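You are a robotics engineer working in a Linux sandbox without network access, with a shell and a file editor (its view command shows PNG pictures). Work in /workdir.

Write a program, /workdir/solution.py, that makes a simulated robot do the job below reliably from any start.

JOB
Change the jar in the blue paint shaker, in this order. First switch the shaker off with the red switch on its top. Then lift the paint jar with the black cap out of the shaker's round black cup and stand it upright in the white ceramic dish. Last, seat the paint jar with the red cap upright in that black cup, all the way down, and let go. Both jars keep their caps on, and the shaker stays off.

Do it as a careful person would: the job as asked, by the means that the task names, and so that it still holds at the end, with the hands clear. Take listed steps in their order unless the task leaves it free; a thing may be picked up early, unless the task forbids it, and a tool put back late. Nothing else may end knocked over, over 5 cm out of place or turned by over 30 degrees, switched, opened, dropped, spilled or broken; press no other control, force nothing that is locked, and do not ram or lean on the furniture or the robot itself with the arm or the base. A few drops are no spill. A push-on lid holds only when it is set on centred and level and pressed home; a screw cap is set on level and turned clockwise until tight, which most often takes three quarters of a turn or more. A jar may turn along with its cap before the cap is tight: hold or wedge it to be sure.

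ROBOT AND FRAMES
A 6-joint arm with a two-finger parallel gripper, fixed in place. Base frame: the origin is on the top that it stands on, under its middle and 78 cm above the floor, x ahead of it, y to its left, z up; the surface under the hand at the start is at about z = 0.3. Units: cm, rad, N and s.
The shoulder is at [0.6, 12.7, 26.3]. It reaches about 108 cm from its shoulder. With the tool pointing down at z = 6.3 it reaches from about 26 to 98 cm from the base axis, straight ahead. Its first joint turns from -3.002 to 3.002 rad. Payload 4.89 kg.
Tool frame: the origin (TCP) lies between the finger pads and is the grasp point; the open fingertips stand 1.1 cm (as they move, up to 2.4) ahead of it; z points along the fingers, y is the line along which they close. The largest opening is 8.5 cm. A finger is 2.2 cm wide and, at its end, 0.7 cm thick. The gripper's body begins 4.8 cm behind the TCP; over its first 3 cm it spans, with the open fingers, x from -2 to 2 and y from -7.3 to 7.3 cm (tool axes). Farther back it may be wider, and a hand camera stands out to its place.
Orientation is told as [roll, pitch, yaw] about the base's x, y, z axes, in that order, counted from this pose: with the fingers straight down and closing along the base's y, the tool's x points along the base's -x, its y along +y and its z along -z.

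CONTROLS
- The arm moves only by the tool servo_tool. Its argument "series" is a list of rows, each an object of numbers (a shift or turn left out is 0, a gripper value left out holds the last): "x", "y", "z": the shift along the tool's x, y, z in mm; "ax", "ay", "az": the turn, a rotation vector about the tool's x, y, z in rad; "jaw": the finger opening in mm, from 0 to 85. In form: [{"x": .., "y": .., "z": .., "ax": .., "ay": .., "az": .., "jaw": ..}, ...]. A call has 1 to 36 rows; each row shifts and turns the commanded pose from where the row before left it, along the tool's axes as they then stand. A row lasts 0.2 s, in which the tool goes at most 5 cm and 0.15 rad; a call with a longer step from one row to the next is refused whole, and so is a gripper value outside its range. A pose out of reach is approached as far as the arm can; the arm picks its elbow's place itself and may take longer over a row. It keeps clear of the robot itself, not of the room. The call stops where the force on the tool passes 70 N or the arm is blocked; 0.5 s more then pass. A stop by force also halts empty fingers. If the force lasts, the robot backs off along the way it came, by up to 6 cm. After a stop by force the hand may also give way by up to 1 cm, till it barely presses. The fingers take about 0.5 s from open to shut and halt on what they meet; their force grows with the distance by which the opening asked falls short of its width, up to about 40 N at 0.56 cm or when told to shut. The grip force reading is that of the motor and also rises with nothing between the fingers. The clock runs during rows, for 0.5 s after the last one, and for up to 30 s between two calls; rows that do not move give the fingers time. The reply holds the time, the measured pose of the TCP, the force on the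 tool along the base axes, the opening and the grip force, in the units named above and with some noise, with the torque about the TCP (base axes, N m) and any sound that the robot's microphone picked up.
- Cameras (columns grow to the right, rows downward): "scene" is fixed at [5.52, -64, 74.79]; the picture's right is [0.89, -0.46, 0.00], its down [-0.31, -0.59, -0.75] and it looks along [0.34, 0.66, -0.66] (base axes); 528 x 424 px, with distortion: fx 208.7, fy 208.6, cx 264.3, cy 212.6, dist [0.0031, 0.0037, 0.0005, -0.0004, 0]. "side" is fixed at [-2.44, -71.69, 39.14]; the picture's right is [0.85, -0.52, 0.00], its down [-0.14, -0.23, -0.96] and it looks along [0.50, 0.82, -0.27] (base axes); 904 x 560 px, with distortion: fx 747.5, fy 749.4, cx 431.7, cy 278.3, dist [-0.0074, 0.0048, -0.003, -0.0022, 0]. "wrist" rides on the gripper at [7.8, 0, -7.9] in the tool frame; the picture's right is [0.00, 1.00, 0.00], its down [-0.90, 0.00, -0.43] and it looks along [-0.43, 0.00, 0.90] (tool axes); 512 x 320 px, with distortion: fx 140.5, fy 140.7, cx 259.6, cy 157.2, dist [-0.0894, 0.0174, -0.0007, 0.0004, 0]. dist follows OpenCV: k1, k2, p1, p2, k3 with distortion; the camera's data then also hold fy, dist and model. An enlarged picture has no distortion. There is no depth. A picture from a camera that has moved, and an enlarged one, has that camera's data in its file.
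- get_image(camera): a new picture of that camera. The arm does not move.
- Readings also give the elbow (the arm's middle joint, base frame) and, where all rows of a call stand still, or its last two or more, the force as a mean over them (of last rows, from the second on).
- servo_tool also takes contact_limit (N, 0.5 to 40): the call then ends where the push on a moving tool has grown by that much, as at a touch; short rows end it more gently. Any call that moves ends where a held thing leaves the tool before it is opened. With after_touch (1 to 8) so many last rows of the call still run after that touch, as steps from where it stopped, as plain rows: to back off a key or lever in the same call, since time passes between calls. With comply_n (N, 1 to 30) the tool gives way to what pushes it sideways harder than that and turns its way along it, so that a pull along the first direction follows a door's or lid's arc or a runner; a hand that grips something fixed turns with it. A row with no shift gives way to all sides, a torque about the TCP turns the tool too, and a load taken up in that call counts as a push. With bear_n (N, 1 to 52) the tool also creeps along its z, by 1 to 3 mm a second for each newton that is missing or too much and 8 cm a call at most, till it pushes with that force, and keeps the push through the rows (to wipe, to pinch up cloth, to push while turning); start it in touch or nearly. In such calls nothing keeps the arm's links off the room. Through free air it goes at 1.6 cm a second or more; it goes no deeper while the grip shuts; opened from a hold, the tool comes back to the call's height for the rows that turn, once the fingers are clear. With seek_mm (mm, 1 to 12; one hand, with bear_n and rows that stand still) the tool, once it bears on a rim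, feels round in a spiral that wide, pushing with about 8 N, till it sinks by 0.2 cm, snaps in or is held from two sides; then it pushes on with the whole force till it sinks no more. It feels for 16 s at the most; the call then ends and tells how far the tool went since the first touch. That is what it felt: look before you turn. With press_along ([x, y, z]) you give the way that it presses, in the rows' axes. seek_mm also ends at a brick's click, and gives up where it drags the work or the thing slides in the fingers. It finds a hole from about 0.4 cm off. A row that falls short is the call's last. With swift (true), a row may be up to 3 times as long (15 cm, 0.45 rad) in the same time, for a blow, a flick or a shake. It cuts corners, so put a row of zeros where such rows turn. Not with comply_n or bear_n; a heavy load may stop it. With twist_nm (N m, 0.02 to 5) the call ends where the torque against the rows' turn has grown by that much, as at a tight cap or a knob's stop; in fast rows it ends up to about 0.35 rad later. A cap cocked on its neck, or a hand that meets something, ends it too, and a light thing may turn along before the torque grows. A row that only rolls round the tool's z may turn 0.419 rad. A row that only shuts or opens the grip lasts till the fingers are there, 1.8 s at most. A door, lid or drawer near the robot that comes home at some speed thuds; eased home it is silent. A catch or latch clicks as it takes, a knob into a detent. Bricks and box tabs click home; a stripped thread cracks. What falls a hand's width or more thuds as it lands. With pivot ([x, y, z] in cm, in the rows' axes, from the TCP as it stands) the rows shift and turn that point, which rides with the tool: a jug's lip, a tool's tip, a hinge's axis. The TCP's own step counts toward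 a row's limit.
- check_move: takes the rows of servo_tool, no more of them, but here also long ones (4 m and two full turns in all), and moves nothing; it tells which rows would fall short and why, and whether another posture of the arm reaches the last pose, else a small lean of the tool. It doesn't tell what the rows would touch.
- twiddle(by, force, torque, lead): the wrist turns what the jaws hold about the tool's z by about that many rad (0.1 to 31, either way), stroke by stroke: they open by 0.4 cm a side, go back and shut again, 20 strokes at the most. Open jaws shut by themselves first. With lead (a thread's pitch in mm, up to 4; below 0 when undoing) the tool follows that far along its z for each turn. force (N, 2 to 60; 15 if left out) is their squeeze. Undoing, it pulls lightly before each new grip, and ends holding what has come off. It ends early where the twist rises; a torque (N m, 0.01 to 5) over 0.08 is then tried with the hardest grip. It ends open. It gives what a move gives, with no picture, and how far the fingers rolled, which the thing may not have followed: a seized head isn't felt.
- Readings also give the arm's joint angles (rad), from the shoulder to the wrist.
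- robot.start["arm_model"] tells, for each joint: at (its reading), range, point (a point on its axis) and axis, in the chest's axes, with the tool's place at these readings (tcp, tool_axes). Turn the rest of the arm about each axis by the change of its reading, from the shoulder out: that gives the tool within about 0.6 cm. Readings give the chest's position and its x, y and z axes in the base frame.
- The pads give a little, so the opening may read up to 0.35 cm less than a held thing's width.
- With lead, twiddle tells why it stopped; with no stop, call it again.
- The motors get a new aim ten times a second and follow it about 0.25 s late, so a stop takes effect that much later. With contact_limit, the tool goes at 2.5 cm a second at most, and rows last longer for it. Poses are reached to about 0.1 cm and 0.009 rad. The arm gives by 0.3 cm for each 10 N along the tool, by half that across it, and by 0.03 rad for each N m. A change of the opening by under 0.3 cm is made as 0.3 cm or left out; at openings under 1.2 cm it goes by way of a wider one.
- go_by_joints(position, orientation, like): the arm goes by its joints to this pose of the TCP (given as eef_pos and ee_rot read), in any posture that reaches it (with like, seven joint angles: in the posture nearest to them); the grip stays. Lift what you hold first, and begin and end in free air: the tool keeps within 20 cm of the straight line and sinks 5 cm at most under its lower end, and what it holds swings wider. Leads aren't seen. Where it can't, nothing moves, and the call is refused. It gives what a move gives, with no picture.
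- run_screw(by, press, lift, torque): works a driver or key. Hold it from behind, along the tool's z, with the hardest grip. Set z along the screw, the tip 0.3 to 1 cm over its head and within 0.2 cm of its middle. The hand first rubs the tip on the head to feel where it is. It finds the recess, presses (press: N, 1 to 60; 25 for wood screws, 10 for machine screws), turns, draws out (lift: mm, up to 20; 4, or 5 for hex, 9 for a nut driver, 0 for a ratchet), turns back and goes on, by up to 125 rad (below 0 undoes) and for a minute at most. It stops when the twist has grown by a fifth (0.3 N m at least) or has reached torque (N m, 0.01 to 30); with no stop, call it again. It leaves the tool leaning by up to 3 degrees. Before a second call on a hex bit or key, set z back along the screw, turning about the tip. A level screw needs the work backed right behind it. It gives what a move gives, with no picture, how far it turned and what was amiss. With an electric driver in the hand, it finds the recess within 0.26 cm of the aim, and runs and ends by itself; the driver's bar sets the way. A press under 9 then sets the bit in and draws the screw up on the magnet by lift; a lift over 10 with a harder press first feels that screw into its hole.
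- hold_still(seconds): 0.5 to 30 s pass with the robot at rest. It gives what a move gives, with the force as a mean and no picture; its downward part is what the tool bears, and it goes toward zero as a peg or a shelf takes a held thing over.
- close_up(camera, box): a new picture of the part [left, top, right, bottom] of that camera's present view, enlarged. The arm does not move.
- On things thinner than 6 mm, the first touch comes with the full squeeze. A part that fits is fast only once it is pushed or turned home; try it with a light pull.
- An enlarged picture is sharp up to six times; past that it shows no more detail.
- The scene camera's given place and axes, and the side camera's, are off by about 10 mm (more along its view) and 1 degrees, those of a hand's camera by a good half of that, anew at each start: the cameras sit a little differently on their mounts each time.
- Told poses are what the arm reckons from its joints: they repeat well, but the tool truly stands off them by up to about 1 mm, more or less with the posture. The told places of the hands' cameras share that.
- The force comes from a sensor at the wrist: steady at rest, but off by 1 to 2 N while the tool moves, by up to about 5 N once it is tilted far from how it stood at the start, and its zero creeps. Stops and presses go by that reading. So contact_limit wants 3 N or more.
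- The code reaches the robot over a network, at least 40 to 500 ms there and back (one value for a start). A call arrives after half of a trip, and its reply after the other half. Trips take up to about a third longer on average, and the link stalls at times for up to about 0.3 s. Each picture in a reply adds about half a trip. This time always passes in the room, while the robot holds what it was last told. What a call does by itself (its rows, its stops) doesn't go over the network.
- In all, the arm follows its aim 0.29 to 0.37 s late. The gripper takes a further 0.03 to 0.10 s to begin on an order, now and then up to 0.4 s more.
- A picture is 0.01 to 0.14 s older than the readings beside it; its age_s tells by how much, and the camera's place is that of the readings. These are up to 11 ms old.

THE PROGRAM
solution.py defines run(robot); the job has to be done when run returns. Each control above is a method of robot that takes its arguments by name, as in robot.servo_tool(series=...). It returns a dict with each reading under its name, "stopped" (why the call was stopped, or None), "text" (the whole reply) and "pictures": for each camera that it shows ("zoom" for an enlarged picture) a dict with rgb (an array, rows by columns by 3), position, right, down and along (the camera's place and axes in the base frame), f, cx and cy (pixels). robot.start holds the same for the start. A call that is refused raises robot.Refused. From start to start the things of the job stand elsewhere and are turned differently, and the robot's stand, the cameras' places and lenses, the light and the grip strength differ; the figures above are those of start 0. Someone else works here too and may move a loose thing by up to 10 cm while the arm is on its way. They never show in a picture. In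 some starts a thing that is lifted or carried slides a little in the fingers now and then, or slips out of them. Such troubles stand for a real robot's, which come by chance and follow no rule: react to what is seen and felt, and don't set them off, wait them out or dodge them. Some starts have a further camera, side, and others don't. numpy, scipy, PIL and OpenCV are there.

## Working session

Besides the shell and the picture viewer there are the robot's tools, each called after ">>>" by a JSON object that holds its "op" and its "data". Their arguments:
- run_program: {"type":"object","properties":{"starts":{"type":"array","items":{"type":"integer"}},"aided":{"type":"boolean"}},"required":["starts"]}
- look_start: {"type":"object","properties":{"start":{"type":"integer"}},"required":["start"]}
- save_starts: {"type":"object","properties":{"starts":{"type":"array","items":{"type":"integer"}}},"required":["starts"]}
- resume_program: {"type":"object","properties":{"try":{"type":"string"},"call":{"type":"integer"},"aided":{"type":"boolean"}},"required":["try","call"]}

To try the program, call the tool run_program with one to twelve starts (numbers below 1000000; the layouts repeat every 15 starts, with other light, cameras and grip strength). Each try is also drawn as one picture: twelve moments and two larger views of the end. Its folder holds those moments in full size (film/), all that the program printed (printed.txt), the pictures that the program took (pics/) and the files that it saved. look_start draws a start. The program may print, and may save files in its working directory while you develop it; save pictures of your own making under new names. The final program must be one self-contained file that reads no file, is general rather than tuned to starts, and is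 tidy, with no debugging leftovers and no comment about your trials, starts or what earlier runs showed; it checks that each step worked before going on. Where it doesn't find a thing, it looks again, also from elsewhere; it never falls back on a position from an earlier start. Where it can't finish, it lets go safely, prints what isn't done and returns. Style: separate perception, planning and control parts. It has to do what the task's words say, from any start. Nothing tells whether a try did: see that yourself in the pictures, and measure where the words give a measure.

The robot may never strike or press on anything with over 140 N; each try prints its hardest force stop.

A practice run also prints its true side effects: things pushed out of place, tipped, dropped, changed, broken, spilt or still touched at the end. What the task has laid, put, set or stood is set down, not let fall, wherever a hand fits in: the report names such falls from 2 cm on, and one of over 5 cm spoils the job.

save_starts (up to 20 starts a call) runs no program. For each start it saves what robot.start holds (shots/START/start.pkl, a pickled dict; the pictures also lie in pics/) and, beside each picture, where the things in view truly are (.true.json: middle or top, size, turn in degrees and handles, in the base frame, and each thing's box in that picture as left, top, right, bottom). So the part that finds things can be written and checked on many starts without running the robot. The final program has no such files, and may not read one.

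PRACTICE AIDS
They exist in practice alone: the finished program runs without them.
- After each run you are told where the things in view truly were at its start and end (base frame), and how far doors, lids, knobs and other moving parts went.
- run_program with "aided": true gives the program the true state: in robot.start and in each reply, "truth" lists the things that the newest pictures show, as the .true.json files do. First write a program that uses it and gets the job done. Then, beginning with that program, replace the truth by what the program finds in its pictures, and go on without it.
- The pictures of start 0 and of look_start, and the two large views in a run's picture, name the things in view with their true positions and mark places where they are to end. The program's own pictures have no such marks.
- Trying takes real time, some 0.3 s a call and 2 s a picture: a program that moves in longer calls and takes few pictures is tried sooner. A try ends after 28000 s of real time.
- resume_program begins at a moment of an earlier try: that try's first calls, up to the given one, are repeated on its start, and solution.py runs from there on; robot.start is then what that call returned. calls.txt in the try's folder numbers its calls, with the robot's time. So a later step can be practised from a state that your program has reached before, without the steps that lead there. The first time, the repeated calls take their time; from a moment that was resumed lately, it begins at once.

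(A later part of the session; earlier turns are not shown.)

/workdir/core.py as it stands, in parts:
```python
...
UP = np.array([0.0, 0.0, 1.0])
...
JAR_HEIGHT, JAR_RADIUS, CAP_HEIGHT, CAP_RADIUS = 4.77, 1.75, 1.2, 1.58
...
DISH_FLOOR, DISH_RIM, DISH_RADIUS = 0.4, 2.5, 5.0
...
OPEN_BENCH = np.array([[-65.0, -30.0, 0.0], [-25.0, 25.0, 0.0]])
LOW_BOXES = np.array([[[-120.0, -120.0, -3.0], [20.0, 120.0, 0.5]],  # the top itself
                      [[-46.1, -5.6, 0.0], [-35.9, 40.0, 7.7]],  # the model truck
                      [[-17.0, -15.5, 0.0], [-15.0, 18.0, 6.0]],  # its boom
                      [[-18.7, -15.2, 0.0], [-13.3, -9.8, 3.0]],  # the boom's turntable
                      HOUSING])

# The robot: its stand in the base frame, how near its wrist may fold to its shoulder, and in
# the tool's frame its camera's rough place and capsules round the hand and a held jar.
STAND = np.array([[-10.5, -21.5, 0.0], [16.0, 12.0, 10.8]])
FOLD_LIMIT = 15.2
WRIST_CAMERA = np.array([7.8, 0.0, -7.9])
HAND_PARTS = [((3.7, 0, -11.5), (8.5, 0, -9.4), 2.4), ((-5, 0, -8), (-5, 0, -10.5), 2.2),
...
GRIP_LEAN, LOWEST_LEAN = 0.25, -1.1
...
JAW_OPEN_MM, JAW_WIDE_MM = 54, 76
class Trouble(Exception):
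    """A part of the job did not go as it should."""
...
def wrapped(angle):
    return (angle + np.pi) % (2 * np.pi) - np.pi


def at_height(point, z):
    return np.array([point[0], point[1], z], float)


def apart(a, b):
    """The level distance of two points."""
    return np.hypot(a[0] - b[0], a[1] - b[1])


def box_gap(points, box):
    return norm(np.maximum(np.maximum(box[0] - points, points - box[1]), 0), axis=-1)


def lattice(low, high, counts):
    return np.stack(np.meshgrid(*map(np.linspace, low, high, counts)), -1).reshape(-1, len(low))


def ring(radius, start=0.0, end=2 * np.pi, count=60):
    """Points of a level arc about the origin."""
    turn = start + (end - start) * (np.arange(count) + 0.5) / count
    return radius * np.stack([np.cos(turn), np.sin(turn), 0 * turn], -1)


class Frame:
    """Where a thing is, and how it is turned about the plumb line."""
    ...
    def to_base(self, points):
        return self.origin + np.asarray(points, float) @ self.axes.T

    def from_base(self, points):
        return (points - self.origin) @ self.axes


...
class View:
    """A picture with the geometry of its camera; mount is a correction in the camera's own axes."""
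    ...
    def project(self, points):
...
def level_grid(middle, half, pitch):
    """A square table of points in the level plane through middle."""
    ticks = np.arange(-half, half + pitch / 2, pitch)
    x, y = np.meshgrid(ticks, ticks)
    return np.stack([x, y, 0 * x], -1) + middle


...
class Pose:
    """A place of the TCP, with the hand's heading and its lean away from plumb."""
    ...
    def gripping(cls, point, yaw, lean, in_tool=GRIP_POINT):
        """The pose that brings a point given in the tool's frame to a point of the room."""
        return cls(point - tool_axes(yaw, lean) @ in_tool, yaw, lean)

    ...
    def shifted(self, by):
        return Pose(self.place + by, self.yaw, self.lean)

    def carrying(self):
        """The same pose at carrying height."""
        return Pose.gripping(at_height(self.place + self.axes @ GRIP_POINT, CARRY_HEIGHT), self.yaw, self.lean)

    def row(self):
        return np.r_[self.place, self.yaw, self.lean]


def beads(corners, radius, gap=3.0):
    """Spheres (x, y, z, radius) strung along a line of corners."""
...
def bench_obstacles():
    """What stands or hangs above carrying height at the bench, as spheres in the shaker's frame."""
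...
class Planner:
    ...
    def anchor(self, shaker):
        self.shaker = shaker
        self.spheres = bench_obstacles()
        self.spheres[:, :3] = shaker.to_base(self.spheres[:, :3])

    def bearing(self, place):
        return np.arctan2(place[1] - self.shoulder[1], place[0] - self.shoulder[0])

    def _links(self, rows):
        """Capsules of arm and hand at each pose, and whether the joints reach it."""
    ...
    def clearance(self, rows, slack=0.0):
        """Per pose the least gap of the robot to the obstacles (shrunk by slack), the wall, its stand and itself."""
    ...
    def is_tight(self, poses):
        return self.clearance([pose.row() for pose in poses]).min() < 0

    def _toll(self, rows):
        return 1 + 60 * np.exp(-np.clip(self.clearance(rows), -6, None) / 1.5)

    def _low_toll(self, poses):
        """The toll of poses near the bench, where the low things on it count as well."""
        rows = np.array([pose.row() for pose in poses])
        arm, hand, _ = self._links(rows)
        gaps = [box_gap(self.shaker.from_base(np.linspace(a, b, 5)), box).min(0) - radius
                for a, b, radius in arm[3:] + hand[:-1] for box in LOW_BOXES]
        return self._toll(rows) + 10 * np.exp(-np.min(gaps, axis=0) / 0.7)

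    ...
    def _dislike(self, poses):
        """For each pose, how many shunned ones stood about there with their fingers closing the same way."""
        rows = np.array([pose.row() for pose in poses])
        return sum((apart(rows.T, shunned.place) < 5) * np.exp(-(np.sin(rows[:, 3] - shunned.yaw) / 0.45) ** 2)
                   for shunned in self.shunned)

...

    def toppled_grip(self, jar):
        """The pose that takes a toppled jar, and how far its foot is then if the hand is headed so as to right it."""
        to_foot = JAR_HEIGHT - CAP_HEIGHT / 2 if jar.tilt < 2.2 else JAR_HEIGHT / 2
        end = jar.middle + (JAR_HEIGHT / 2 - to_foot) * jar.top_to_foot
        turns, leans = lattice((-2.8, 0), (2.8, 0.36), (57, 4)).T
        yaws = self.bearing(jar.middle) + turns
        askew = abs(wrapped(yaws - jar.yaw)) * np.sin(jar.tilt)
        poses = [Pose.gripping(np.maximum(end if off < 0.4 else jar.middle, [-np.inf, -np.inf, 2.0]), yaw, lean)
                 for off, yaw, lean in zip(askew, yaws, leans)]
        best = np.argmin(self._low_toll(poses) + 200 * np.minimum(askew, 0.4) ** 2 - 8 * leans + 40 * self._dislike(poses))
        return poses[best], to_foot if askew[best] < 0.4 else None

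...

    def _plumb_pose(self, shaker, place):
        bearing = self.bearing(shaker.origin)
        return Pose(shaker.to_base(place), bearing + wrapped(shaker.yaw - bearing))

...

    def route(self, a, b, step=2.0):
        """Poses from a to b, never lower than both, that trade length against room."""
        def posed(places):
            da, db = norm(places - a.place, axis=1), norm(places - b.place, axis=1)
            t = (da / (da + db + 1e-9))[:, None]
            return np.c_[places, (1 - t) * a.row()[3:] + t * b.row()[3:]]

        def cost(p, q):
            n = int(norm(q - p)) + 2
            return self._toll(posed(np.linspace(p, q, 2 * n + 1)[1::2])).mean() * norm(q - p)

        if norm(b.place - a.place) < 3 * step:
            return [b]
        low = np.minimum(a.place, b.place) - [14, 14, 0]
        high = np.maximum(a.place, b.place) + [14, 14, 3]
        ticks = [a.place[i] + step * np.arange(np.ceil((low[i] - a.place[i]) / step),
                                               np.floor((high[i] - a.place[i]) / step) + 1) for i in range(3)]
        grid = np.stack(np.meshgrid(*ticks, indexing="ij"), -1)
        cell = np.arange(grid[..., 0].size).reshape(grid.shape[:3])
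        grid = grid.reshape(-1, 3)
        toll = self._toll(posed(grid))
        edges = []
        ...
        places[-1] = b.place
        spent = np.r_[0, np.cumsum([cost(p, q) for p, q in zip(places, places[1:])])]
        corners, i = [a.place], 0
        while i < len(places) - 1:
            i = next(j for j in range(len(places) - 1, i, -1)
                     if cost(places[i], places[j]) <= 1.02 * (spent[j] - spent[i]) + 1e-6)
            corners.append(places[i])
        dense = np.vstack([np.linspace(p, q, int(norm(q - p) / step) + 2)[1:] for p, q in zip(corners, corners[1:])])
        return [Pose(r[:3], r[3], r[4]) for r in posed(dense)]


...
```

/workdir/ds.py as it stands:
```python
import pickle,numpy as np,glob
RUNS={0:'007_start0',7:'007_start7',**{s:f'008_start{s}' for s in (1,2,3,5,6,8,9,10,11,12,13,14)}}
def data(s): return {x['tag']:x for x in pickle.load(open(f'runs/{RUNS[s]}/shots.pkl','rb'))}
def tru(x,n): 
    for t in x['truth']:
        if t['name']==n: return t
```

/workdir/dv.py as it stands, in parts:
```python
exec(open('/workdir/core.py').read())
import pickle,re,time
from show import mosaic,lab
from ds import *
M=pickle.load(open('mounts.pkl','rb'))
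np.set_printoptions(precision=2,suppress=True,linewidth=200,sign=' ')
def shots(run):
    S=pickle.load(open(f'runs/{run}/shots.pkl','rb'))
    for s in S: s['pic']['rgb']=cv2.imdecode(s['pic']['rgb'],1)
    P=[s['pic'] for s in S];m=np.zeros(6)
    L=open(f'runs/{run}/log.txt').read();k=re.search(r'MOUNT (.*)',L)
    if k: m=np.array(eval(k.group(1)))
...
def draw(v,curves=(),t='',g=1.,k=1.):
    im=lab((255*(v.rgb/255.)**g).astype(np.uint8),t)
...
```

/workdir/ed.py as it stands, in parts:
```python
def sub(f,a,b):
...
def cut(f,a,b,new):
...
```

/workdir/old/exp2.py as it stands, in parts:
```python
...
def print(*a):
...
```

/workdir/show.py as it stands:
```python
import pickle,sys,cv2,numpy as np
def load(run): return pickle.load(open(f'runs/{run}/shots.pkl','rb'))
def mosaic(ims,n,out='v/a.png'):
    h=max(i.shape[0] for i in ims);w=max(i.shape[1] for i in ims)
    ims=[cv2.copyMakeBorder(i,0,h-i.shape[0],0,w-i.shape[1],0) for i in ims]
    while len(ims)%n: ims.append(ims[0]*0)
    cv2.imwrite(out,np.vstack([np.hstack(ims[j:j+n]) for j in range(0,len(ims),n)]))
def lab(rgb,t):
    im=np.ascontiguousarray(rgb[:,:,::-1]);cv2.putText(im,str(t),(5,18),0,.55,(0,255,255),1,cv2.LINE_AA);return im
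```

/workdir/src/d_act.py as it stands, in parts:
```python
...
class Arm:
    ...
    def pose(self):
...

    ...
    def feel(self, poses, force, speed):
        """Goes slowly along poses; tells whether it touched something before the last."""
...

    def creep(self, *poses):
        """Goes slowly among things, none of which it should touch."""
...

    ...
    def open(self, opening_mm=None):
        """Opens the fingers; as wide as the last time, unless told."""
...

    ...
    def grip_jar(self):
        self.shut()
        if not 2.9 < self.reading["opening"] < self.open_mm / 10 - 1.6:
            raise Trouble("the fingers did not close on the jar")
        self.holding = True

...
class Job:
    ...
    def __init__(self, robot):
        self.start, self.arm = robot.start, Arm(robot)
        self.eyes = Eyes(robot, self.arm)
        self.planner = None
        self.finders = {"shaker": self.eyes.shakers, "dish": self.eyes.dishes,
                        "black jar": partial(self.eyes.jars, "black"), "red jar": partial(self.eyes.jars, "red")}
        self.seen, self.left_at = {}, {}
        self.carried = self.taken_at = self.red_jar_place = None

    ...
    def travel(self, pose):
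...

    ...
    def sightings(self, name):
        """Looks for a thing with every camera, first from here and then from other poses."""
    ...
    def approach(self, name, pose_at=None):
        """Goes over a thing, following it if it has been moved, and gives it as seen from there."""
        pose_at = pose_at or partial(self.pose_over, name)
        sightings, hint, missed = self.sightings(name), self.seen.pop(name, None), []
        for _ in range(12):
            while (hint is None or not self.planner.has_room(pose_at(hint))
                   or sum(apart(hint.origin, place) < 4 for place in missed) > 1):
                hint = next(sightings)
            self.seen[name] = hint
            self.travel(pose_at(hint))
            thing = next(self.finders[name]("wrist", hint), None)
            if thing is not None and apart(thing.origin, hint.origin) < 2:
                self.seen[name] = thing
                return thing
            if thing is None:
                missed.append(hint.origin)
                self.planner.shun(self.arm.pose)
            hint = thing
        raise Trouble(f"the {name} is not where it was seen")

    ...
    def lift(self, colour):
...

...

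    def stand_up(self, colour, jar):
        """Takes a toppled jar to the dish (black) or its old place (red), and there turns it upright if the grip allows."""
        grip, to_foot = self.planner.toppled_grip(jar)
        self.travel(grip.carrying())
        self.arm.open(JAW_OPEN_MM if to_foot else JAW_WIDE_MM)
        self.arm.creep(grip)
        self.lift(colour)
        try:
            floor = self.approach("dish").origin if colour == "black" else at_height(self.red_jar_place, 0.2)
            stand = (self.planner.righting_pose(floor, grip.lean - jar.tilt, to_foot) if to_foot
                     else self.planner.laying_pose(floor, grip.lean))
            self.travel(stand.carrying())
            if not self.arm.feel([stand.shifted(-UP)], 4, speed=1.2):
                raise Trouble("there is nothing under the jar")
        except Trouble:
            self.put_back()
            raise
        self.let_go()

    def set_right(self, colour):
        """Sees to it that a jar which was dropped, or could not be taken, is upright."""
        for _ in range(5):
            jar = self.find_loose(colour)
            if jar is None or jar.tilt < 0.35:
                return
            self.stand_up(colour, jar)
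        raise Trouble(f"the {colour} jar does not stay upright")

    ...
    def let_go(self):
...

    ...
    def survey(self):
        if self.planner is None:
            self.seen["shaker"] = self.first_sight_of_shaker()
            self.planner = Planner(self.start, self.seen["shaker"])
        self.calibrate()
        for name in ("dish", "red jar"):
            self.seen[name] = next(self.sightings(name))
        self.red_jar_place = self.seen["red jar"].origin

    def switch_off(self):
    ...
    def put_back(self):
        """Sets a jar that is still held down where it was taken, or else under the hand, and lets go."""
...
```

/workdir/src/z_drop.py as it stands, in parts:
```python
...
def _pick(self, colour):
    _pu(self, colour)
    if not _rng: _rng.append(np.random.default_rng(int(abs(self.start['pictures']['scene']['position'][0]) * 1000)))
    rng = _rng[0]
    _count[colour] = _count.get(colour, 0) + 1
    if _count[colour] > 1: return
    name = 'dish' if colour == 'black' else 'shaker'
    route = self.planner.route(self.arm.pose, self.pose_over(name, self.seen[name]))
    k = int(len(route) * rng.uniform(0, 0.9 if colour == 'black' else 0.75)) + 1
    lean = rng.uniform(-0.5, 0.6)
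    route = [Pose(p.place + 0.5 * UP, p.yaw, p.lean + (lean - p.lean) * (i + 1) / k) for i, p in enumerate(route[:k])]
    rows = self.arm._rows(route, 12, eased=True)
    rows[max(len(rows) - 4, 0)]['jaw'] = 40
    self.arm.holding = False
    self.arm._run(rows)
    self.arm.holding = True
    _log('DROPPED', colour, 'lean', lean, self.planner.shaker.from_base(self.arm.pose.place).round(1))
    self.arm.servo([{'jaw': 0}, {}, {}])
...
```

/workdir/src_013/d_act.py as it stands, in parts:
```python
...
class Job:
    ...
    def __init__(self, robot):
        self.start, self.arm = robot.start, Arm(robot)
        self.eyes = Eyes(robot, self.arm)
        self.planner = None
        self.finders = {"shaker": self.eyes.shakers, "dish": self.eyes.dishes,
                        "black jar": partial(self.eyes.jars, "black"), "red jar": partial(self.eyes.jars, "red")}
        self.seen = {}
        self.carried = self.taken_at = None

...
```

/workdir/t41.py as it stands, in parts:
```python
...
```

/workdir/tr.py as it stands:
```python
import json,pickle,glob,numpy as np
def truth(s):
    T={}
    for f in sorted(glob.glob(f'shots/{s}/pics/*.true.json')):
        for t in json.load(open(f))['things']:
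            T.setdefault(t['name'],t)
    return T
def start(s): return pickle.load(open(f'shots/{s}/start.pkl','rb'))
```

View /workdir/v/a.png

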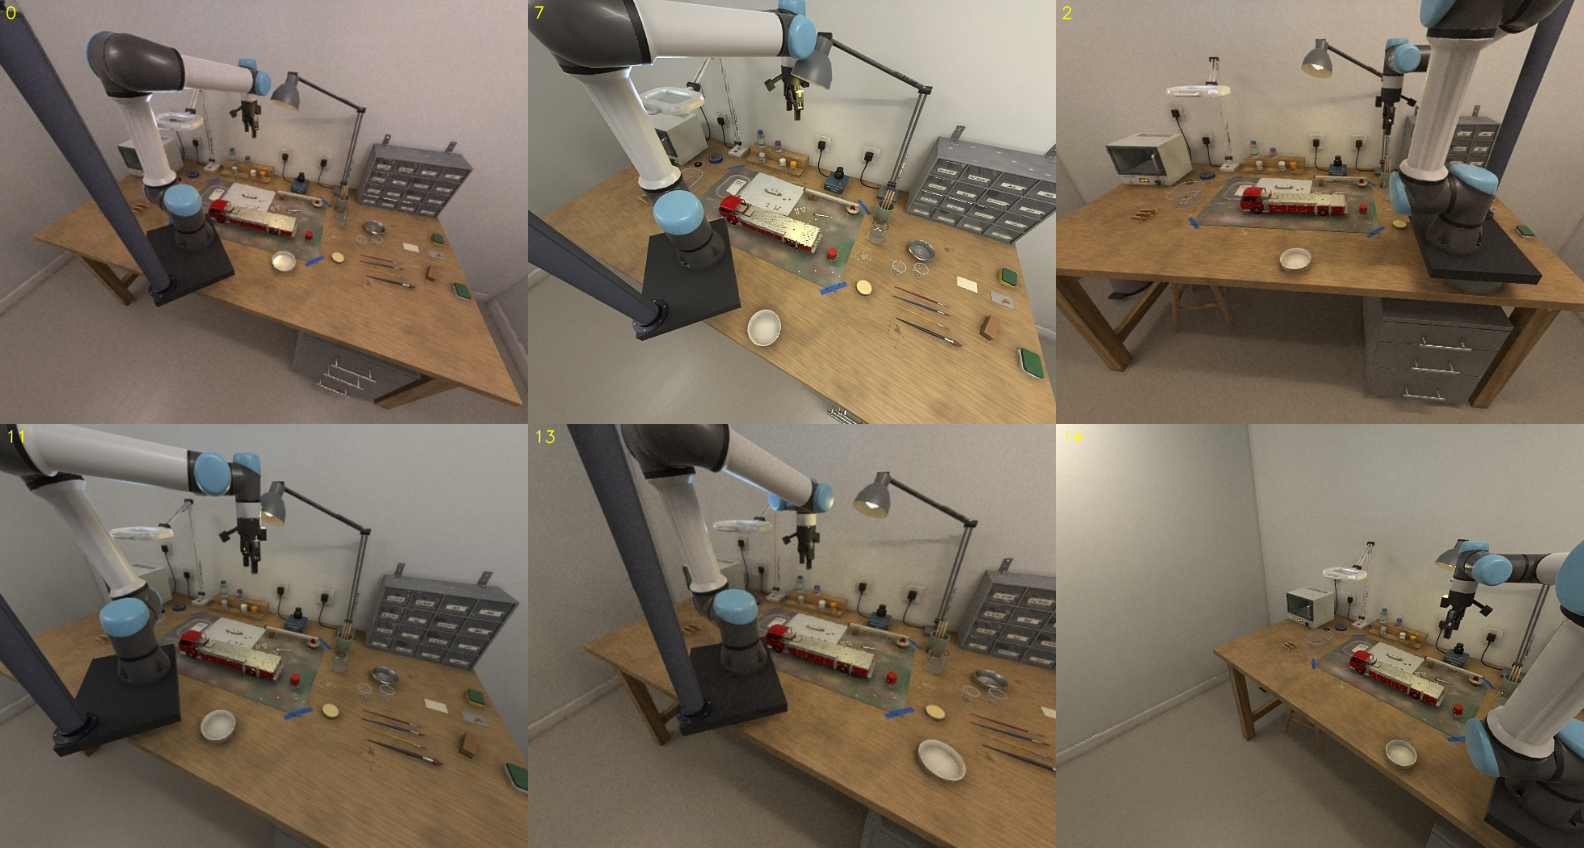

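```bash
cd /workdir && cat > t57.py <<'EOF'
from dv import *
from tr import start
for s,uv in ((0,(163,283)),(7,(128,316)),(11,(80,298)),(13,(175,288))):
    v=View(start(s)['pictures']['scene']);g=level_grid(np.array([-5,-15,11.5]),15,.1).reshape(-1,3);p=v.project(g)
    print(s,g[np.argmin(norm(p-uv,axis=1))])
ims=[]
for s in (0,7,2,11):
    v=View(start(s)['pictures']['scene']);ims.append(draw(v,[np.vstack([ring(2.2,count=16)+[-6.5,-17.5,z] for z in range(12,90,8)])]))
mosaic(ims,2)
EOF
python t57.py
```

```text
0 [ -7.4 -16.8  11.5]
7 [ -6.8 -19.1  11.5]
11 [ -7.7 -14.   11.5]
13 [ -5.4 -20.5  11.5]
```

View /workdir/v/a.png

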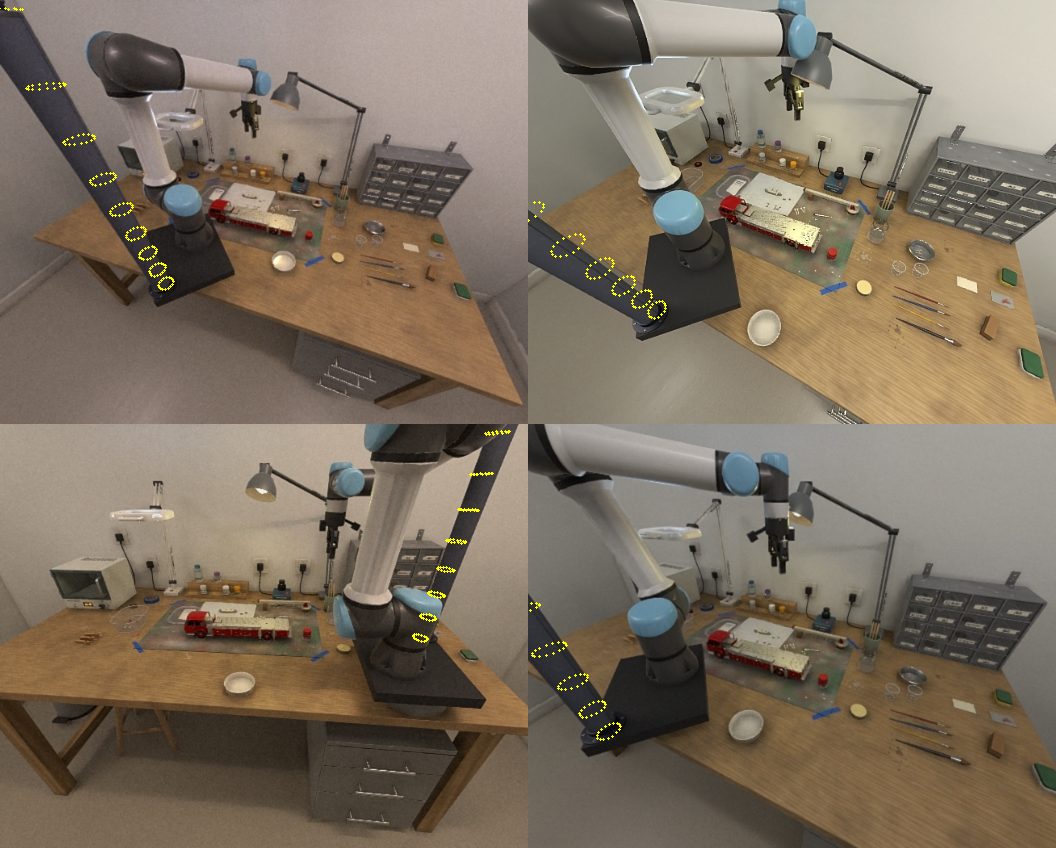

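```bash
cd /workdir && grep -n "P(68.59" -A16 runs/017_start45/log.txt | sed -n 1,22p | cut -c1-190; python - <<'EOF'
from ed import *
sub(H,"""# The robot: its stand in the base frame, how near""","""# The robot: its stand and the post on it in the base frame, how near""")
sub(H,"FOLD_LIMIT = 15.2\n","POST = ((-7.0, -17.8, 12.0), (-7.0, -17.8, 84.0))\nFOLD_LIMIT = 15.2\n")
sub(H,"LOW_BOXES = ","CLEAR_MAT = np.array([[-52.0, -16.0, 0.3], [-31.0, -12.0, 0.3]])\nLOW_BOXES = ")
sub(P,"""        self.spheres = bench_obstacles()
        self.spheres[:, :3] = shaker.to_base(self.spheres[:, :3])
""","""        bench = bench_obstacles()
        self.spheres = np.vstack([np.c_[shaker.to_base(bench[:, :3]), bench[:, 3]], beads(POST, 2.8, 4.0)])
""")
sub(P,'''    def _low_toll(self, poses):
        """The toll of poses near the bench, where the low things on it count as well."""
        rows = np.array([pose.row() for pose in poses])
        arm, hand, _ = self._links(rows)
        gaps = [box_gap(self.shaker.from_base(np.linspace(a, b, 5)), box).min(0) - radius
                for a, b, radius in arm[3:] + hand[:-1] for box in LOW_BOXES]
''','''    def _low_toll(self, poses, tops=()):
        """The toll of poses near the bench, where the low things on it and jars with these tops count as well."""
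        rows = np.array([pose.row() for pose in poses])
        arm, hand, _ = self._links(rows)
        jars = [self.shaker.from_base(top) + [[-1.5, -1.5, -JAR_HEIGHT], [1.5, 1.5, 0]] for top in tops]
        gaps = [box_gap(self.shaker.from_base(np.linspace(a, b, 5)), box).min(0) - radius
                for a, b, radius in arm[3:] + hand[:-1] for box in [*LOW_BOXES, *jars]]
''')
cut(P,"    def toppled_grip(","    def _plumb_pose(",'''    def toppled_grip(self, jar, dish, other):
        """How to take a toppled jar: pose, opening, and how far off its foot is if this grip can right it, else None.

        Righting takes a hand that is headed toward the foot. Where the bench, the dish or the
        other jar leaves no room for that, any grip will do to fetch the jar out.
        """
        to_foot = JAR_HEIGHT - CAP_HEIGHT / 2 if jar.tilt < 2.2 else JAR_HEIGHT / 2
        turns, leans = lattice((-2.8, 0), (2.8, 0.36), (57, 4)).T
        yaws, in_dish = self.bearing(jar.middle) + turns, apart(jar.middle, dish) < DISH_RADIUS
        askew = np.minimum(abs(np.sin(yaws - jar.yaw)) * np.sin(jar.tilt), 0.4)
        rights = (abs(wrapped(yaws - jar.yaw)) * np.sin(jar.tilt) < 0.4) & ~in_dish
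        points = jar.middle + rights[:, None] * (JAR_HEIGHT / 2 - to_foot) * jar.top_to_foot
        poses = [Pose.gripping(at_height(point, max(point[2], 2.0)), *way) for point, *way in zip(points, yaws, leans)]
        best = np.argmin(self._low_toll(poses, [other]) + (900 if in_dish else 100) * askew ** 2
                         - 16 * rights - 8 * leans + 40 * self._dislike(poses))
        return poses[best], JAW_OPEN_MM if askew[best] < 0.4 else JAW_WIDE_MM, to_foot if rights[best] else None

    def laying_pose(self, lean, tilt, to_foot, dish, other):
        """The pose that sets a toppled jar, taken at this lean, down on the clear mat.

        It ends on its foot where the grip and the turn allow, and else on its side.
        """
        grip = (0, 0, JAR_RADIUS)
        if to_foot:
            upright = lean - tilt
            lean = max(upright, LOWEST_LEAN) if upright > LOWEST_LEAN - 0.6 else max(upright + np.pi / 2, -0.8)
            sine, cosine = np.sin(lean - upright), abs(np.cos(lean - upright))
            grip = ((JAR_HEIGHT / 2 - to_foot) * sine, 0, to_foot * cosine + JAR_RADIUS * sine)
        ways = [(spot, turn) for spot in self.shaker.to_base(lattice(*CLEAR_MAT, (6, 2, 1)))
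                for turn in np.radians(np.arange(-120, 121, 10))]
        poses = [Pose.gripping(Frame(spot, self.bearing(spot) + turn).to_base(grip), self.bearing(spot) + turn, lean)
                 for spot, turn in ways]
        awkward = [turn ** 2 + 30 * max(0, 12 - apart(spot, dish), 9 - apart(spot, other)) for spot, turn in ways]
        return poses[np.argmin(self._low_toll(poses, [other]) + awkward + 8 * self._dislike(poses))]

''')
sub(P,'''    def route(self, a, b, step=2.0):''','''    def _short_route(self, a, b):
        """Poses for a short way, which bows out where there is no room to turn on the spot."""
        if not self.is_tight([Pose.between(a, b, t) for t in (0.25, 0.5, 0.75)]):
            return [b]
        t = np.linspace(0, 1, 13)[1:, None]
        bows = lattice((-6, -6, 0, 0, -0.3), (6, 6, 0, 0, 0.3), (5, 5, 1, 1, 3))
        ways = (1 - t) * a.row() + t * b.row() + np.sin(np.pi * t) * bows[:, None]
        cost = self._toll(ways.reshape(-1, 5)).reshape(len(bows), -1).mean(1) + norm(bows * [1, 1, 1, 1, 10], axis=1)
        return [Pose(row[:3], *row[3:]) for row in ways[np.argmin(cost)]]

    def route(self, a, b, step=2.0):''')
sub(P,'''        if not self.is_tight([Pose.between(a, b, t) for t in (0.25, 0.5, 0.75)]):
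            return [b]
        t = np.linspace(0, 1, 13)[1:, None]
        bows = lattice((-6, -6, 0, 0, -0.3), (6, 6, 0, 0, 0.3), (5, 5, 1, 1, 3))
        ways = (1 - t) * a.row() + t * b.row() + np.sin(np.pi * t) * bows[:, None]
''','''        t = np.linspace(0, 1, 13)[1:, None]
        straight = (1 - t) * a.row() + t * b.row()
        if self.clearance(straight).min() > 0:
            return [b]
        bows = lattice((-6, -6, 0, 0, -0.3), (6, 6, 0, 0, 0.3), (5, 5, 1, 1, 3))
        ways = straight + np.sin(np.pi * t) * bows[:, None]
''')
sub(P,'''        if norm(b.place - a.place) < 3 * step:
            return [b]
''','''        if norm(b.place - a.place) < 3 * step:
            return self._short_route(a, b)
''')
sub(P,"return [Pose(r[:3], r[3], r[4]) for r in posed(dense)]","return [Pose(row[:3], *row[3:]) for row in posed(dense)]")
sub(A,'''        if not 2.9 < self.reading["opening"] < self.open_mm / 10 - 1.6:''','''        if not 2.9 < self.reading["opening"] < (3.8 if self.open_mm == JAW_OPEN_MM else JAR_HEIGHT + 0.4):''')
cut(A,"    def stand_up(","    def set_right(",'''    def stand_up(self, colour, jar):
        """Takes a toppled jar to the clear mat, and there turns it upright if the grip allows."""
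        dish, other = (self.known[name].origin for name in ("dish", "red jar" if colour == "black" else "black jar"))
        grip, opening, to_foot = self.planner.toppled_grip(jar, dish, other)
        stand = self.planner.laying_pose(grip.lean, jar.tilt, to_foot, dish, other)
        self.travel(grip.carrying())
        self.arm.open(opening)
        self.arm.creep(grip)
        self.lift(colour)
        try:
            self.travel(stand.carrying())
            if not self.arm.feel([stand.shifted(-UP)], 4, speed=1.2):
                raise Trouble("there is nothing under the jar")
        except Trouble:
            self.put_back()
            raise
        self.let_go()

''')
s=open(A).read()
s=s.replace("self.known[","self.seen[")
s=s.replace("self.carried = self.taken_at = self.red_jar_place = None","self.carried = self.taken_at = None").replace('''        self.red_jar_place = self.seen["red jar"].origin\n''','')
s=s.replace("sightings, hint, missed = self.sightings(name), self.seen.pop(name, None), []","sightings, hint, missed = self.sightings(name), self.seen[name], []")
open(A,'w').write(s)
EOF
./mk.sh src/z_dev.py src/z_drop.py; grep -n "def approach" -A22 src/d_act.py
```

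```text
265:    toppled_grip . . -> (P(68.59 -2.63 3.38 y0.88 l0.12), 4.17)
266:# travel P(68.59 -2.63 14.89 y0.88 l0.12)
267-  [146] servo 12  t 266.8 [68.56, -2.62, 14.94] F [0.3, 0.1, 0.0] op 5.49 0.0   
268-  [147] servo 3  t 268.1 [68.57, -2.62, 14.93] F [0.2, 0.2, -0.1] op 5.49 0.0   
269-  [148] servo 24 8 t 273.7 [68.54, -2.63, 3.27] F [-0.3, 0.2, 0.3] op 5.49 0.0   
270-# lift red
271-  [149] servo 3  t 275.2 [68.51, -2.62, 3.28] F [0.1, -0.2, 0.5] op 3.24 24.2   
272-  [150] servo 6 8 t 277.8 [68.51, -2.64, 6.08] F [-0.3, -0.5, 3.1] op 0.0 15.2 stopped in row 6: the held thing left the tool; the commanded pose is now the measured one  
273-!! TROUBLE the jar slipped out of the fingers
274-# back_off
275-# leave red [68.6  -2.53  4.77]
276-  [151] hold_ 0  t 280.4 [68.51, -2.63, 6.08] F [-0.1, -0.3, 3.2] op 0.0 15.1   
277-  [152] servo 3  t 282.3 [68.5, -2.63, 5.98] F [0.1, -0.3, -0.1] op 5.4 0.0   
278-  [153] servo 10  t 285.0 [68.49, -2.64, 14.87] F [0.1, 0.1, 0.1] op 5.4 0.1   
279-# seat_red_jar
280-# pick_up red
281-# set_right red
282-# find_loose red
1328 core.py
183:    def approach(self, name, pose_at=None):
184-        """Goes over a thing, following it if it has been moved, and gives it as seen from there."""
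185-        pose_at = pose_at or partial(self.pose_over, name)
186-        sightings, hint, missed = self.sightings(name), self.seen[name], []
187-        for _ in range(12):
188-            while (hint is None or not self.planner.has_room(pose_at(hint))
189-                   or sum(apart(hint.origin, place) < 4 for place in missed) > 1):
190-                hint = next(sightings)
191-            self.seen[name] = hint
192-            self.travel(pose_at(hint))
193-            thing = next(self.finders[name]("wrist", hint), None)
194-            if thing is not None and apart(thing.origin, hint.origin) < 2:
195-                self.seen[name] = thing
196-                return thing
197-            if thing is None:
198-                missed.append(hint.origin)
199-                self.planner.shun(self.arm.pose)
200-            hint = thing
201-        raise Trouble(f"the {name} is not where it was seen")
202-
203-    def cup(self):
204-        middle = self.eyes.cup(self.seen["shaker"])
205-        if middle is None:
```

```bash
cd /workdir && ./mk.sh src/z_dev.py src/z_drop.py && python t41.py | cut -c1-150 | sed -n '1p;3p;7,8p;11,13p;15p'
```

```text
1328 core.py
0 2.09/2.09 [0.9, 1.7, 2.5] b10 0.35/-0.17 [-0.9, 0.3, 1.5] b13 0.87/0.87 [-0.5, 0.7, 1.9] b13 0.1s
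2 0.17/-0.17 [-1.4, -0.2, 1.0] b13 1.05/1.05 [-0.3, 0.9, 2.1] b13 0.00/0.00 [-1.2, 0.0, 1.2] b13 0.1s
6 2.09/2.09 [0.9, 1.7, 2.5] b10 0.35/-0.17 [-0.9, 0.3, 1.5] b13 -1.75/-1.75 [-2.4, -1.2, -0.0] b13 0.2s
7 1.05/0.87 [-0.2, 1.0, 2.2] b13 0.00/-0.17 [-1.0, 0.2, 1.4] b13 -2.27/-2.27 [-2.6, -1.4, -0.2] b11 0.1s
10 0.17/-0.17 [-1.4, -0.2, 1.0] b13 1.05/1.05 [-0.5, 0.7, 1.9] b13 0.00/0.00 [-1.2, 0.0, 1.2] b13 0.1s
11 2.09/2.09 [0.9, 1.7, 2.5] b10 0.35/-0.17 [-0.9, 0.3, 1.5] b13 -2.09/-2.09 [0.2, 1.0, 2.2] b10 0.1s
12 2.09/2.09 [0.9, 1.7, 2.5] b10 0.35/-0.17 [-0.9, 0.3, 1.5] b13 -2.09/-2.09 [-2.4, -1.2, -0.0] b13 0.1s
14 0.17/-0.17 [-1.4, -0.2, 1.0] b13 1.05/1.05 [-0.3, 0.9, 2.1] b13 1.40/1.40 [0.0, 0.8, 2.0] b11 0.1s
```

>>> {"op": "run_program", "data": {"starts": [48,52,55,59], "aided": true}}

```text
start 48: the program ran to its end; ended at 494 s after 250 calls; force stops 0; side effects: none; picture: runs/019_start48/film.png
truly, at the start (base frame, cm): paint shaker switch middle [74.0, 17.9, 5.1], turned to 14.0 degrees (shut -14.0, open 14.0); black paint jar middle [75.6, 23.6, 7.8], turned 102.0 degrees; thinner dish middle [47.3, -36.6, 1.2], turned 153.0 degrees; red paint jar middle [53.7, -15.6, 2.5], turned -45.0 degrees; shaker well top [75.6, 23.6, 5.6], turned 105.0 degrees; red paint jar cap middle [53.7, -15.6, 4.5], turned -45.0 degrees; rear left wheel middle [41.2, -4.7, 2.5], turned to -0.0 degrees (shut 0.0, open 360.0); wax tin middle [59.0, -30.1, 0.8], turned -45.0 degrees; cocktail stick middle [54.7, -2.2, 0.4], turned -45.0 degrees; model fire truck middle [34.6, 6.4, 4.4], turned -44.0 degrees; boom rest middle [27.2, 13.6, 7.5], turned -44.0 degrees; pin drill middle [59.7, 4.8, 0.7], turned -45.0 degrees; mixing cup middle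 [73.5, -28.3, 2.1], turned -45.0 degrees; rinsing jar middle [75.0, -12.7, 4.3], turned -45.0 degrees
truly, at the end (base frame, cm): paint shaker switch middle [74.0, 17.9, 5.1], turned to -14.0 degrees (shut -14.0, open 14.0); black paint jar middle [47.0, -36.3, 2.6], turned 125.0 degrees; thinner dish middle [47.3, -36.6, 1.2], turned 153.0 degrees; red paint jar middle [75.6, 23.6, 7.8], turned 10.0 degrees; shaker well top [75.5, 23.6, 5.6], turned 118.0 degrees; red paint jar cap middle [75.6, 23.6, 9.8], turned 10.0 degrees; shaker cup middle [75.5, 23.6, 6.1], turned to 88003.0 degrees (shut 0.0, open 360.0); paint shaker middle [74.5, 22.2, 2.4], turned -45.0 degrees; bench lamp plug middle [90.0, 22.1, 15.0], turned -45.0 degrees; paint shaker plug middle [73.1, 39.1, 15.0], turned -45.0 degrees; paint shaker cord middle [72.2, 35.9, 3.7]; model ladder middle [70.2, 14.4, 0.5], turned -44.0 degrees; bench lamp cord middle [89.6, 18.9, 3.6]; boom middle [65.7, 10.7, 4.9], turned to 0.0 degrees (shut 0.0, open 45.0); boom extension middle [62.6, 13.8, 5.0], slid to 0.0 (shut 0.0, open 15.0); model ladder middle [69.0, 12.4, 0.5], turned -43.0 degrees
truly, parts that move: paint shaker switch turns from -14 (shut) to 14 (open) degrees: 14 at the start, -14 to 14 on the way, -14 at the end; rear left wheel turns from 0 (shut) to 360 (open) degrees: -0 at the start, -0 to -0 on the way, -0 at the end; shaker cup turns from 0 (shut) to 360 (open) degrees: 69395.4 at the start, 69395.4 to 88004 on the way, 88003 at the end; boom turns from 0 (shut) to 45 (open) degrees: 0 at the start, 0 to 0 on the way, 0 at the end; boom extension slides from 0 (shut) to 150 (open) mm: 0 at the start, 0 to 0 on the way, 0 at the end; rear right wheel turns from 0 (shut) to 360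 (open) degrees: -0 at the start, -0 to -0 on the way, -0 at the end; bench lamp switch turns from -14 (shut) to 14 (open) degrees: 14 at the start, 14 to 14 on the way, 14 at the end
Trying to stand the black jar in the dish: the jar slipped out of the fingers.
Trying to seat the red jar in the cup: the jar slipped out of the fingers.
Done.

start 52: the program ran to its end; ended at 552 s after 250 calls; force stops 0; side effects: none; picture: runs/019_start52/film.png
truly, at the start (base frame, cm): black paint jar middle [72.0, 26.6, 7.8], turned -111.0 degrees; thinner dish middle [20.2, -27.8, 1.2], turned 127.0 degrees; red paint jar middle [50.2, -12.0, 2.5], turned -45.0 degrees; shaker well top [72.0, 26.6, 5.6], turned -109.0 degrees; boom rest middle [23.7, 17.1, 7.5], turned -44.0 degrees; magnifier head middle [9.4, 33.2, 47.4], turned to -0.0 degrees (shut -15.0, open 60.0); model fire truck middle [31.0, 9.9, 4.4], turned -44.0 degrees; rear left wheel middle [37.7, -1.2, 2.5], turned to -0.0 degrees (shut 0.0, open 360.0); truck cab middle [18.3, 22.2, 6.1], turned -44.0 degrees; boom extension middle [59.1, 17.3, 5.0], slid to 0.0 (shut 0.0, open 15.0); wooden block middle [55.2, 21.2, 2.3], turned -45.0 degrees; front left wheel middle [17.0, 17.6, 2.5], turned to -0.0 degrees (shut 0.0, open 360.0); boom middle [62.2, 14.2, 4.9], turned to 0.0 degrees (shut 0.0, open 45.0); pin drill middle [56.2, 8.3, 0.7], turned -45.0 degrees; chrome bumper middle [39.3, 31.6, 1.7], turned 48.0 degrees; red paint jar cap middle [50.2, -12.0, 4.5], turned -45.0 degrees
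truly, at the end (base frame, cm): paint shaker switch middle [70.5, 21.4, 5.1], turned to -14.0 degrees (shut -14.0, open 14.0); black paint jar middle [20.4, -28.0, 2.6], turned 172.0 degrees; thinner dish middle [20.2, -27.8, 1.2], turned 127.0 degrees; red paint jar middle [71.9, 26.6, 7.8], turned 30.0 degrees; shaker well top [71.9, 26.7, 5.6], turned -136.0 degrees; red paint jar cap middle [71.9, 26.6, 9.8], turned 30.0 degrees; shaker cup middle [71.9, 26.7, 6.1], turned to 106108.9 degrees (shut 0.0, open 360.0); paint shaker middle [71.0, 25.7, 2.4], turned -45.0 degrees; bench lamp plug middle [86.5, 25.7, 15.0], turned -45.0 degrees; paint shaker plug middle [69.5, 42.6, 15.0], turned -45.0 degrees; model ladder middle [66.7, 17.9, 0.5], turned -44.0 degrees; paint shaker cord middle [68.7, 39.4, 3.7]; boom middle [62.2, 14.2, 4.9], turned to 0.0 degrees (shut 0.0, open 45.0); boom extension middle [59.1, 17.3, 5.0], slid to 0.0 (shut 0.0, open 15.0); bench lamp cord middle [86.1, 22.4, 3.6]; model ladder middle [65.5, 16.0, 0.5], turned -43.0 degrees
truly, parts that move: magnifier head turns from -15 (shut) to 60 (open) degrees: -0 at the start, -0 to -0 on the way, -0 at the end; rear left wheel turns from 0 (shut) to 360 (open) degrees: -0 at the start, -6.7 to -0 on the way, -6.7 at the end; boom extension slides from 0 (shut) to 150 (open) mm: 0 at the start, 0 to 0 on the way, 0 at the end; front left wheel turns from 0 (shut) to 360 (open) degrees: -0 at the start, -0 to -0 on the way, -0 at the end; boom turns from 0 (shut) to 45 (open) degrees: 0 at the start, 0 to 0 on the way, 0 at the end; paint shaker switch turns from -14 (shut) to 14 (open) degrees: 14 at the start, -14 to 14 on the way, -14 at the end; shaker cup turns from 0 (shut) to 360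 (open) degrees: 86315.4 at the start, 86315.4 to 106109 on the way, 106109 at the end; rear right wheel turns from 0 (shut) to 360 (open) degrees: -5.6 at the start, -5.6 to -5.6 on the way, -5.6 at the end
Trying to stand the black jar in the dish: the jar slipped out of the fingers.
Trying to seat the red jar in the cup: the jar slipped out of the fingers.
Trying to seat the red jar in the cup: the fingers did not close on the jar.
Done.

start 55: the program ran to its end; ended at 264 s after 157 calls; force stops 0; side effects: paint black tipped; picture: runs/019_start55/film.png
truly, at the start (base frame, cm): paint shaker switch middle [40.3, -65.0, 5.1], turned to 14.0 degrees (shut -14.0, open 14.0); black paint jar middle [43.3, -70.0, 7.8], turned -15.0 degrees; thinner dish middle [48.9, 1.9, 1.2], turned 20.0 degrees; red paint jar middle [31.0, -27.0, 2.5], turned 180.0 degrees; shaker well top [43.3, -70.1, 5.6], turned -12.0 degrees; red paint jar cap middle [31.0, -27.0, 4.5], turned 180.0 degrees; rear left wheel middle [47.5, -25.8, 2.5], turned to -0.0 degrees (shut 0.0, open 360.0); rear right wheel middle [47.7, -32.7, 2.5], turned to -0.0 degrees (shut 0.0, open 360.0); model fire truck middle [60.1, -29.0, 4.4], turned -179.0 degrees; wax tin middle [17.0, -20.5, 0.8], turned -180.0 degrees; pin drill middle [41.2, -45.7, 0.7], turned 180.0 degrees; rinsing jar middle [18.0, -44.0, 4.3], turned -180.0 degrees; boom middle [41.1, -54.0, 4.9], turned to 0.0 degrees (shut 0.0, open 45.0); boom rest middle [70.4, -28.8, 7.5], turned -179.0 degrees; model fire axe middle [53.8, -43.1, 0.4], turned 180.0 degrees; model fire axe middle [53.1, -43.7, 0.4], turned 180.0 degrees
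truly, at the end (base frame, cm): paint shaker switch middle [40.3, -65.0, 5.1], turned to -14.0 degrees (shut -14.0, open 14.0); black paint jar middle [43.2, -70.8, 8.8], turned -75.0 degrees; thinner dish middle [48.9, 1.9, 1.2], turned 20.0 degrees; red paint jar middle [31.0, -27.0, 2.5], turned 180.0 degrees; shaker well top [43.2, -70.2, 5.6], turned -55.0 degrees; black paint jar cap middle [43.2, -72.2, 10.2], turned -75.0 degrees; shaker cup middle [43.2, -70.2, 6.1], turned to 155284.9 degrees (shut 0.0, open 360.0); bench lamp plug middle [32.0, -79.3, 15.0], turned 180.0 degrees; paint shaker middle [43.0, -68.4, 2.4], turned -180.0 degrees; paint shaker plug middle [56.0, -79.3, 15.0], turned 180.0 degrees; bench lamp cord middle [30.0, -76.7, 3.6]; paint shaker cord middle [54.3, -76.4, 3.7]; model ladder middle [40.5, -59.8, 0.5], turned -179.0 degrees; model ladder middle [40.0, -57.6, 0.5], turned -178.0 degrees; boom middle [41.1, -54.0, 4.9], turned to 0.0 degrees (shut 0.0, open 45.0); boom extension middle [45.5, -54.0, 5.0], slid to 0.0 (shut 0.0, open 15.0)
truly, parts that move: paint shaker switch turns from -14 (shut) to 14 (open) degrees: 14 at the start, -14 to 14 on the way, -14 at the end; rear left wheel turns from 0 (shut) to 360 (open) degrees: -0 at the start, -0 to -0 on the way, -0 at the end; rear right wheel turns from 0 (shut) to 360 (open) degrees: -0 at the start, -0 to -0 on the way, -0 at the end; boom turns from 0 (shut) to 45 (open) degrees: 0 at the start, 0 to 0 on the way, 0 at the end; front left wheel turns from 0 (shut) to 360 (open) degrees: -0 at the start, -0 to -0 on the way, -0 at the end; front right wheel turns from 0 (shut) to 360 (open) degrees: -0 at the start, -0 to -0 on the way, -0 at the end; boom extension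 slides from 0 (shut) to 150 (open) mm: 0 at the start, 0 to 0 on the way, 0 at the end; shaker cup turns from 0 (shut) to 360 (open) degrees: 137003 at the start, 137003 to 155286 on the way, 155285 at the end
Trying to stand the black jar in the dish: the jar slipped out of the fingers.
Trying to stand the black jar in the dish: the arm was stopped on its way.
Trying to stand the black jar in the dish: the fingers did not close on the jar.
Trying to stand the black jar in the dish: the arm was stopped on its way.
Trying to stand the black jar in the dish: the arm was stopped on its way.
Trying to stand the black jar in the dish: the arm was stopped on its way.
Trying to stand the black jar in the dish: the arm was stopped on its way.
Not done: stand the black jar in the dish; seat the red jar in the cup; leave the shaker off.

start 59: the program ran to its end; ended at 477 s after 232 calls; force stops 0; side effects: none; picture: runs/019_start59/film.png
truly, at the start (base frame, cm): paint shaker switch middle [40.3, -65.0, 5.1], turned to 14.0 degrees (shut -14.0, open 14.0); black paint jar middle [43.2, -69.8, 7.8], turned 39.0 degrees; thinner dish middle [39.5, 5.1, 1.2], turned -3.0 degrees; red paint jar middle [31.0, -27.0, 2.5], turned 180.0 degrees; shaker well top [43.2, -69.8, 5.6], turned 41.0 degrees; red paint jar cap middle [31.0, -27.0, 4.5], turned 180.0 degrees; rear right wheel middle [47.7, -32.7, 2.5], turned to -0.0 degrees (shut 0.0, open 360.0); rear left wheel middle [47.5, -25.8, 2.5], turned to -0.0 degrees (shut 0.0, open 360.0); pin drill middle [41.2, -45.7, 0.7], turned 180.0 degrees; boom middle [41.1, -54.0, 4.9], turned to 0.0 degrees (shut 0.0, open 45.0); rinsing jar middle [18.0, -44.0, 4.3], turned -180.0 degrees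; boom extension middle [45.5, -54.0, 5.0], slid to 0.0 (shut 0.0, open 15.0); wax tin middle [17.0, -20.5, 0.8], turned -180.0 degrees; boom turntable middle [30.5, -54.0, 3.0], turned 180.0 degrees; model fire truck middle [60.1, -29.0, 4.4], turned -179.0 degrees; wooden stand middle [30.5, -54.0, 1.4], turned -180.0 degrees
truly, at the end (base frame, cm): paint shaker switch middle [40.3, -65.0, 5.1], turned to -14.0 degrees (shut -14.0, open 14.0); black paint jar middle [39.5, 4.9, 2.6], turned -35.0 degrees; thinner dish middle [39.5, 5.1, 1.2], turned -2.0 degrees; red paint jar middle [42.9, -69.6, 7.8], turned 166.0 degrees; shaker well top [43.0, -69.7, 5.6], turned 94.0 degrees; red paint jar cap middle [42.9, -69.6, 9.8], turned 166.0 degrees; shaker cup middle [43.0, -69.7, 6.1], turned to 202953.7 degrees (shut 0.0, open 360.0); paint shaker middle [43.0, -68.4, 2.4], turned 180.0 degrees; bench lamp plug middle [32.0, -79.3, 15.0], turned 180.0 degrees; paint shaker plug middle [56.0, -79.3, 15.0], turned 180.0 degrees; model ladder middle [40.5, -59.8, 0.5], turned -179.0 degrees; paint shaker cord middle [54.3, -76.4, 3.7]; boom middle [41.1, -54.0, 4.9], turned to 0.0 degrees (shut 0.0, open 45.0); boom extension middle [45.5, -54.0, 5.0], slid to 0.0 (shut 0.0, open 15.0); bench lamp cord middle [30.0, -76.7, 3.6]; model ladder middle [40.0, -57.6, 0.5], turned -178.0 degrees
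truly, parts that move: paint shaker switch turns from -14 (shut) to 14 (open) degrees: 14 at the start, -14 to 14 on the way, -14 at the end; rear right wheel turns from 0 (shut) to 360 (open) degrees: -0 at the start, -0 to -0 on the way, -0 at the end; rear left wheel turns from 0 (shut) to 360 (open) degrees: -0 at the start, -6.3 to -0 on the way, -5.7 at the end; boom turns from 0 (shut) to 45 (open) degrees: 0 at the start, 0 to 0 on the way, 0 at the end; boom extension slides from 0 (shut) to 150 (open) mm: 0 at the start, 0 to 0 on the way, 0 at the end; front left wheel turns from 0 (shut) to 360 (open) degrees: -0 at the start, -5.5 to -0 on the way, -5.5 at the end; front right wheel turns from 0 (shut) to 360 (open) degrees: -0 at the start, -0 to -0 on the way, -0 at the end; shaker cup turns from 0 (shut) to 360 (open) degrees: 182057 at the start, 182057 to 202954 on the way, 202954 at the end
Trying to stand the black jar in the dish: the jar slipped out of the fingers.
Trying to seat the red jar in the cup: the jar slipped out of the fingers.
Done.
```

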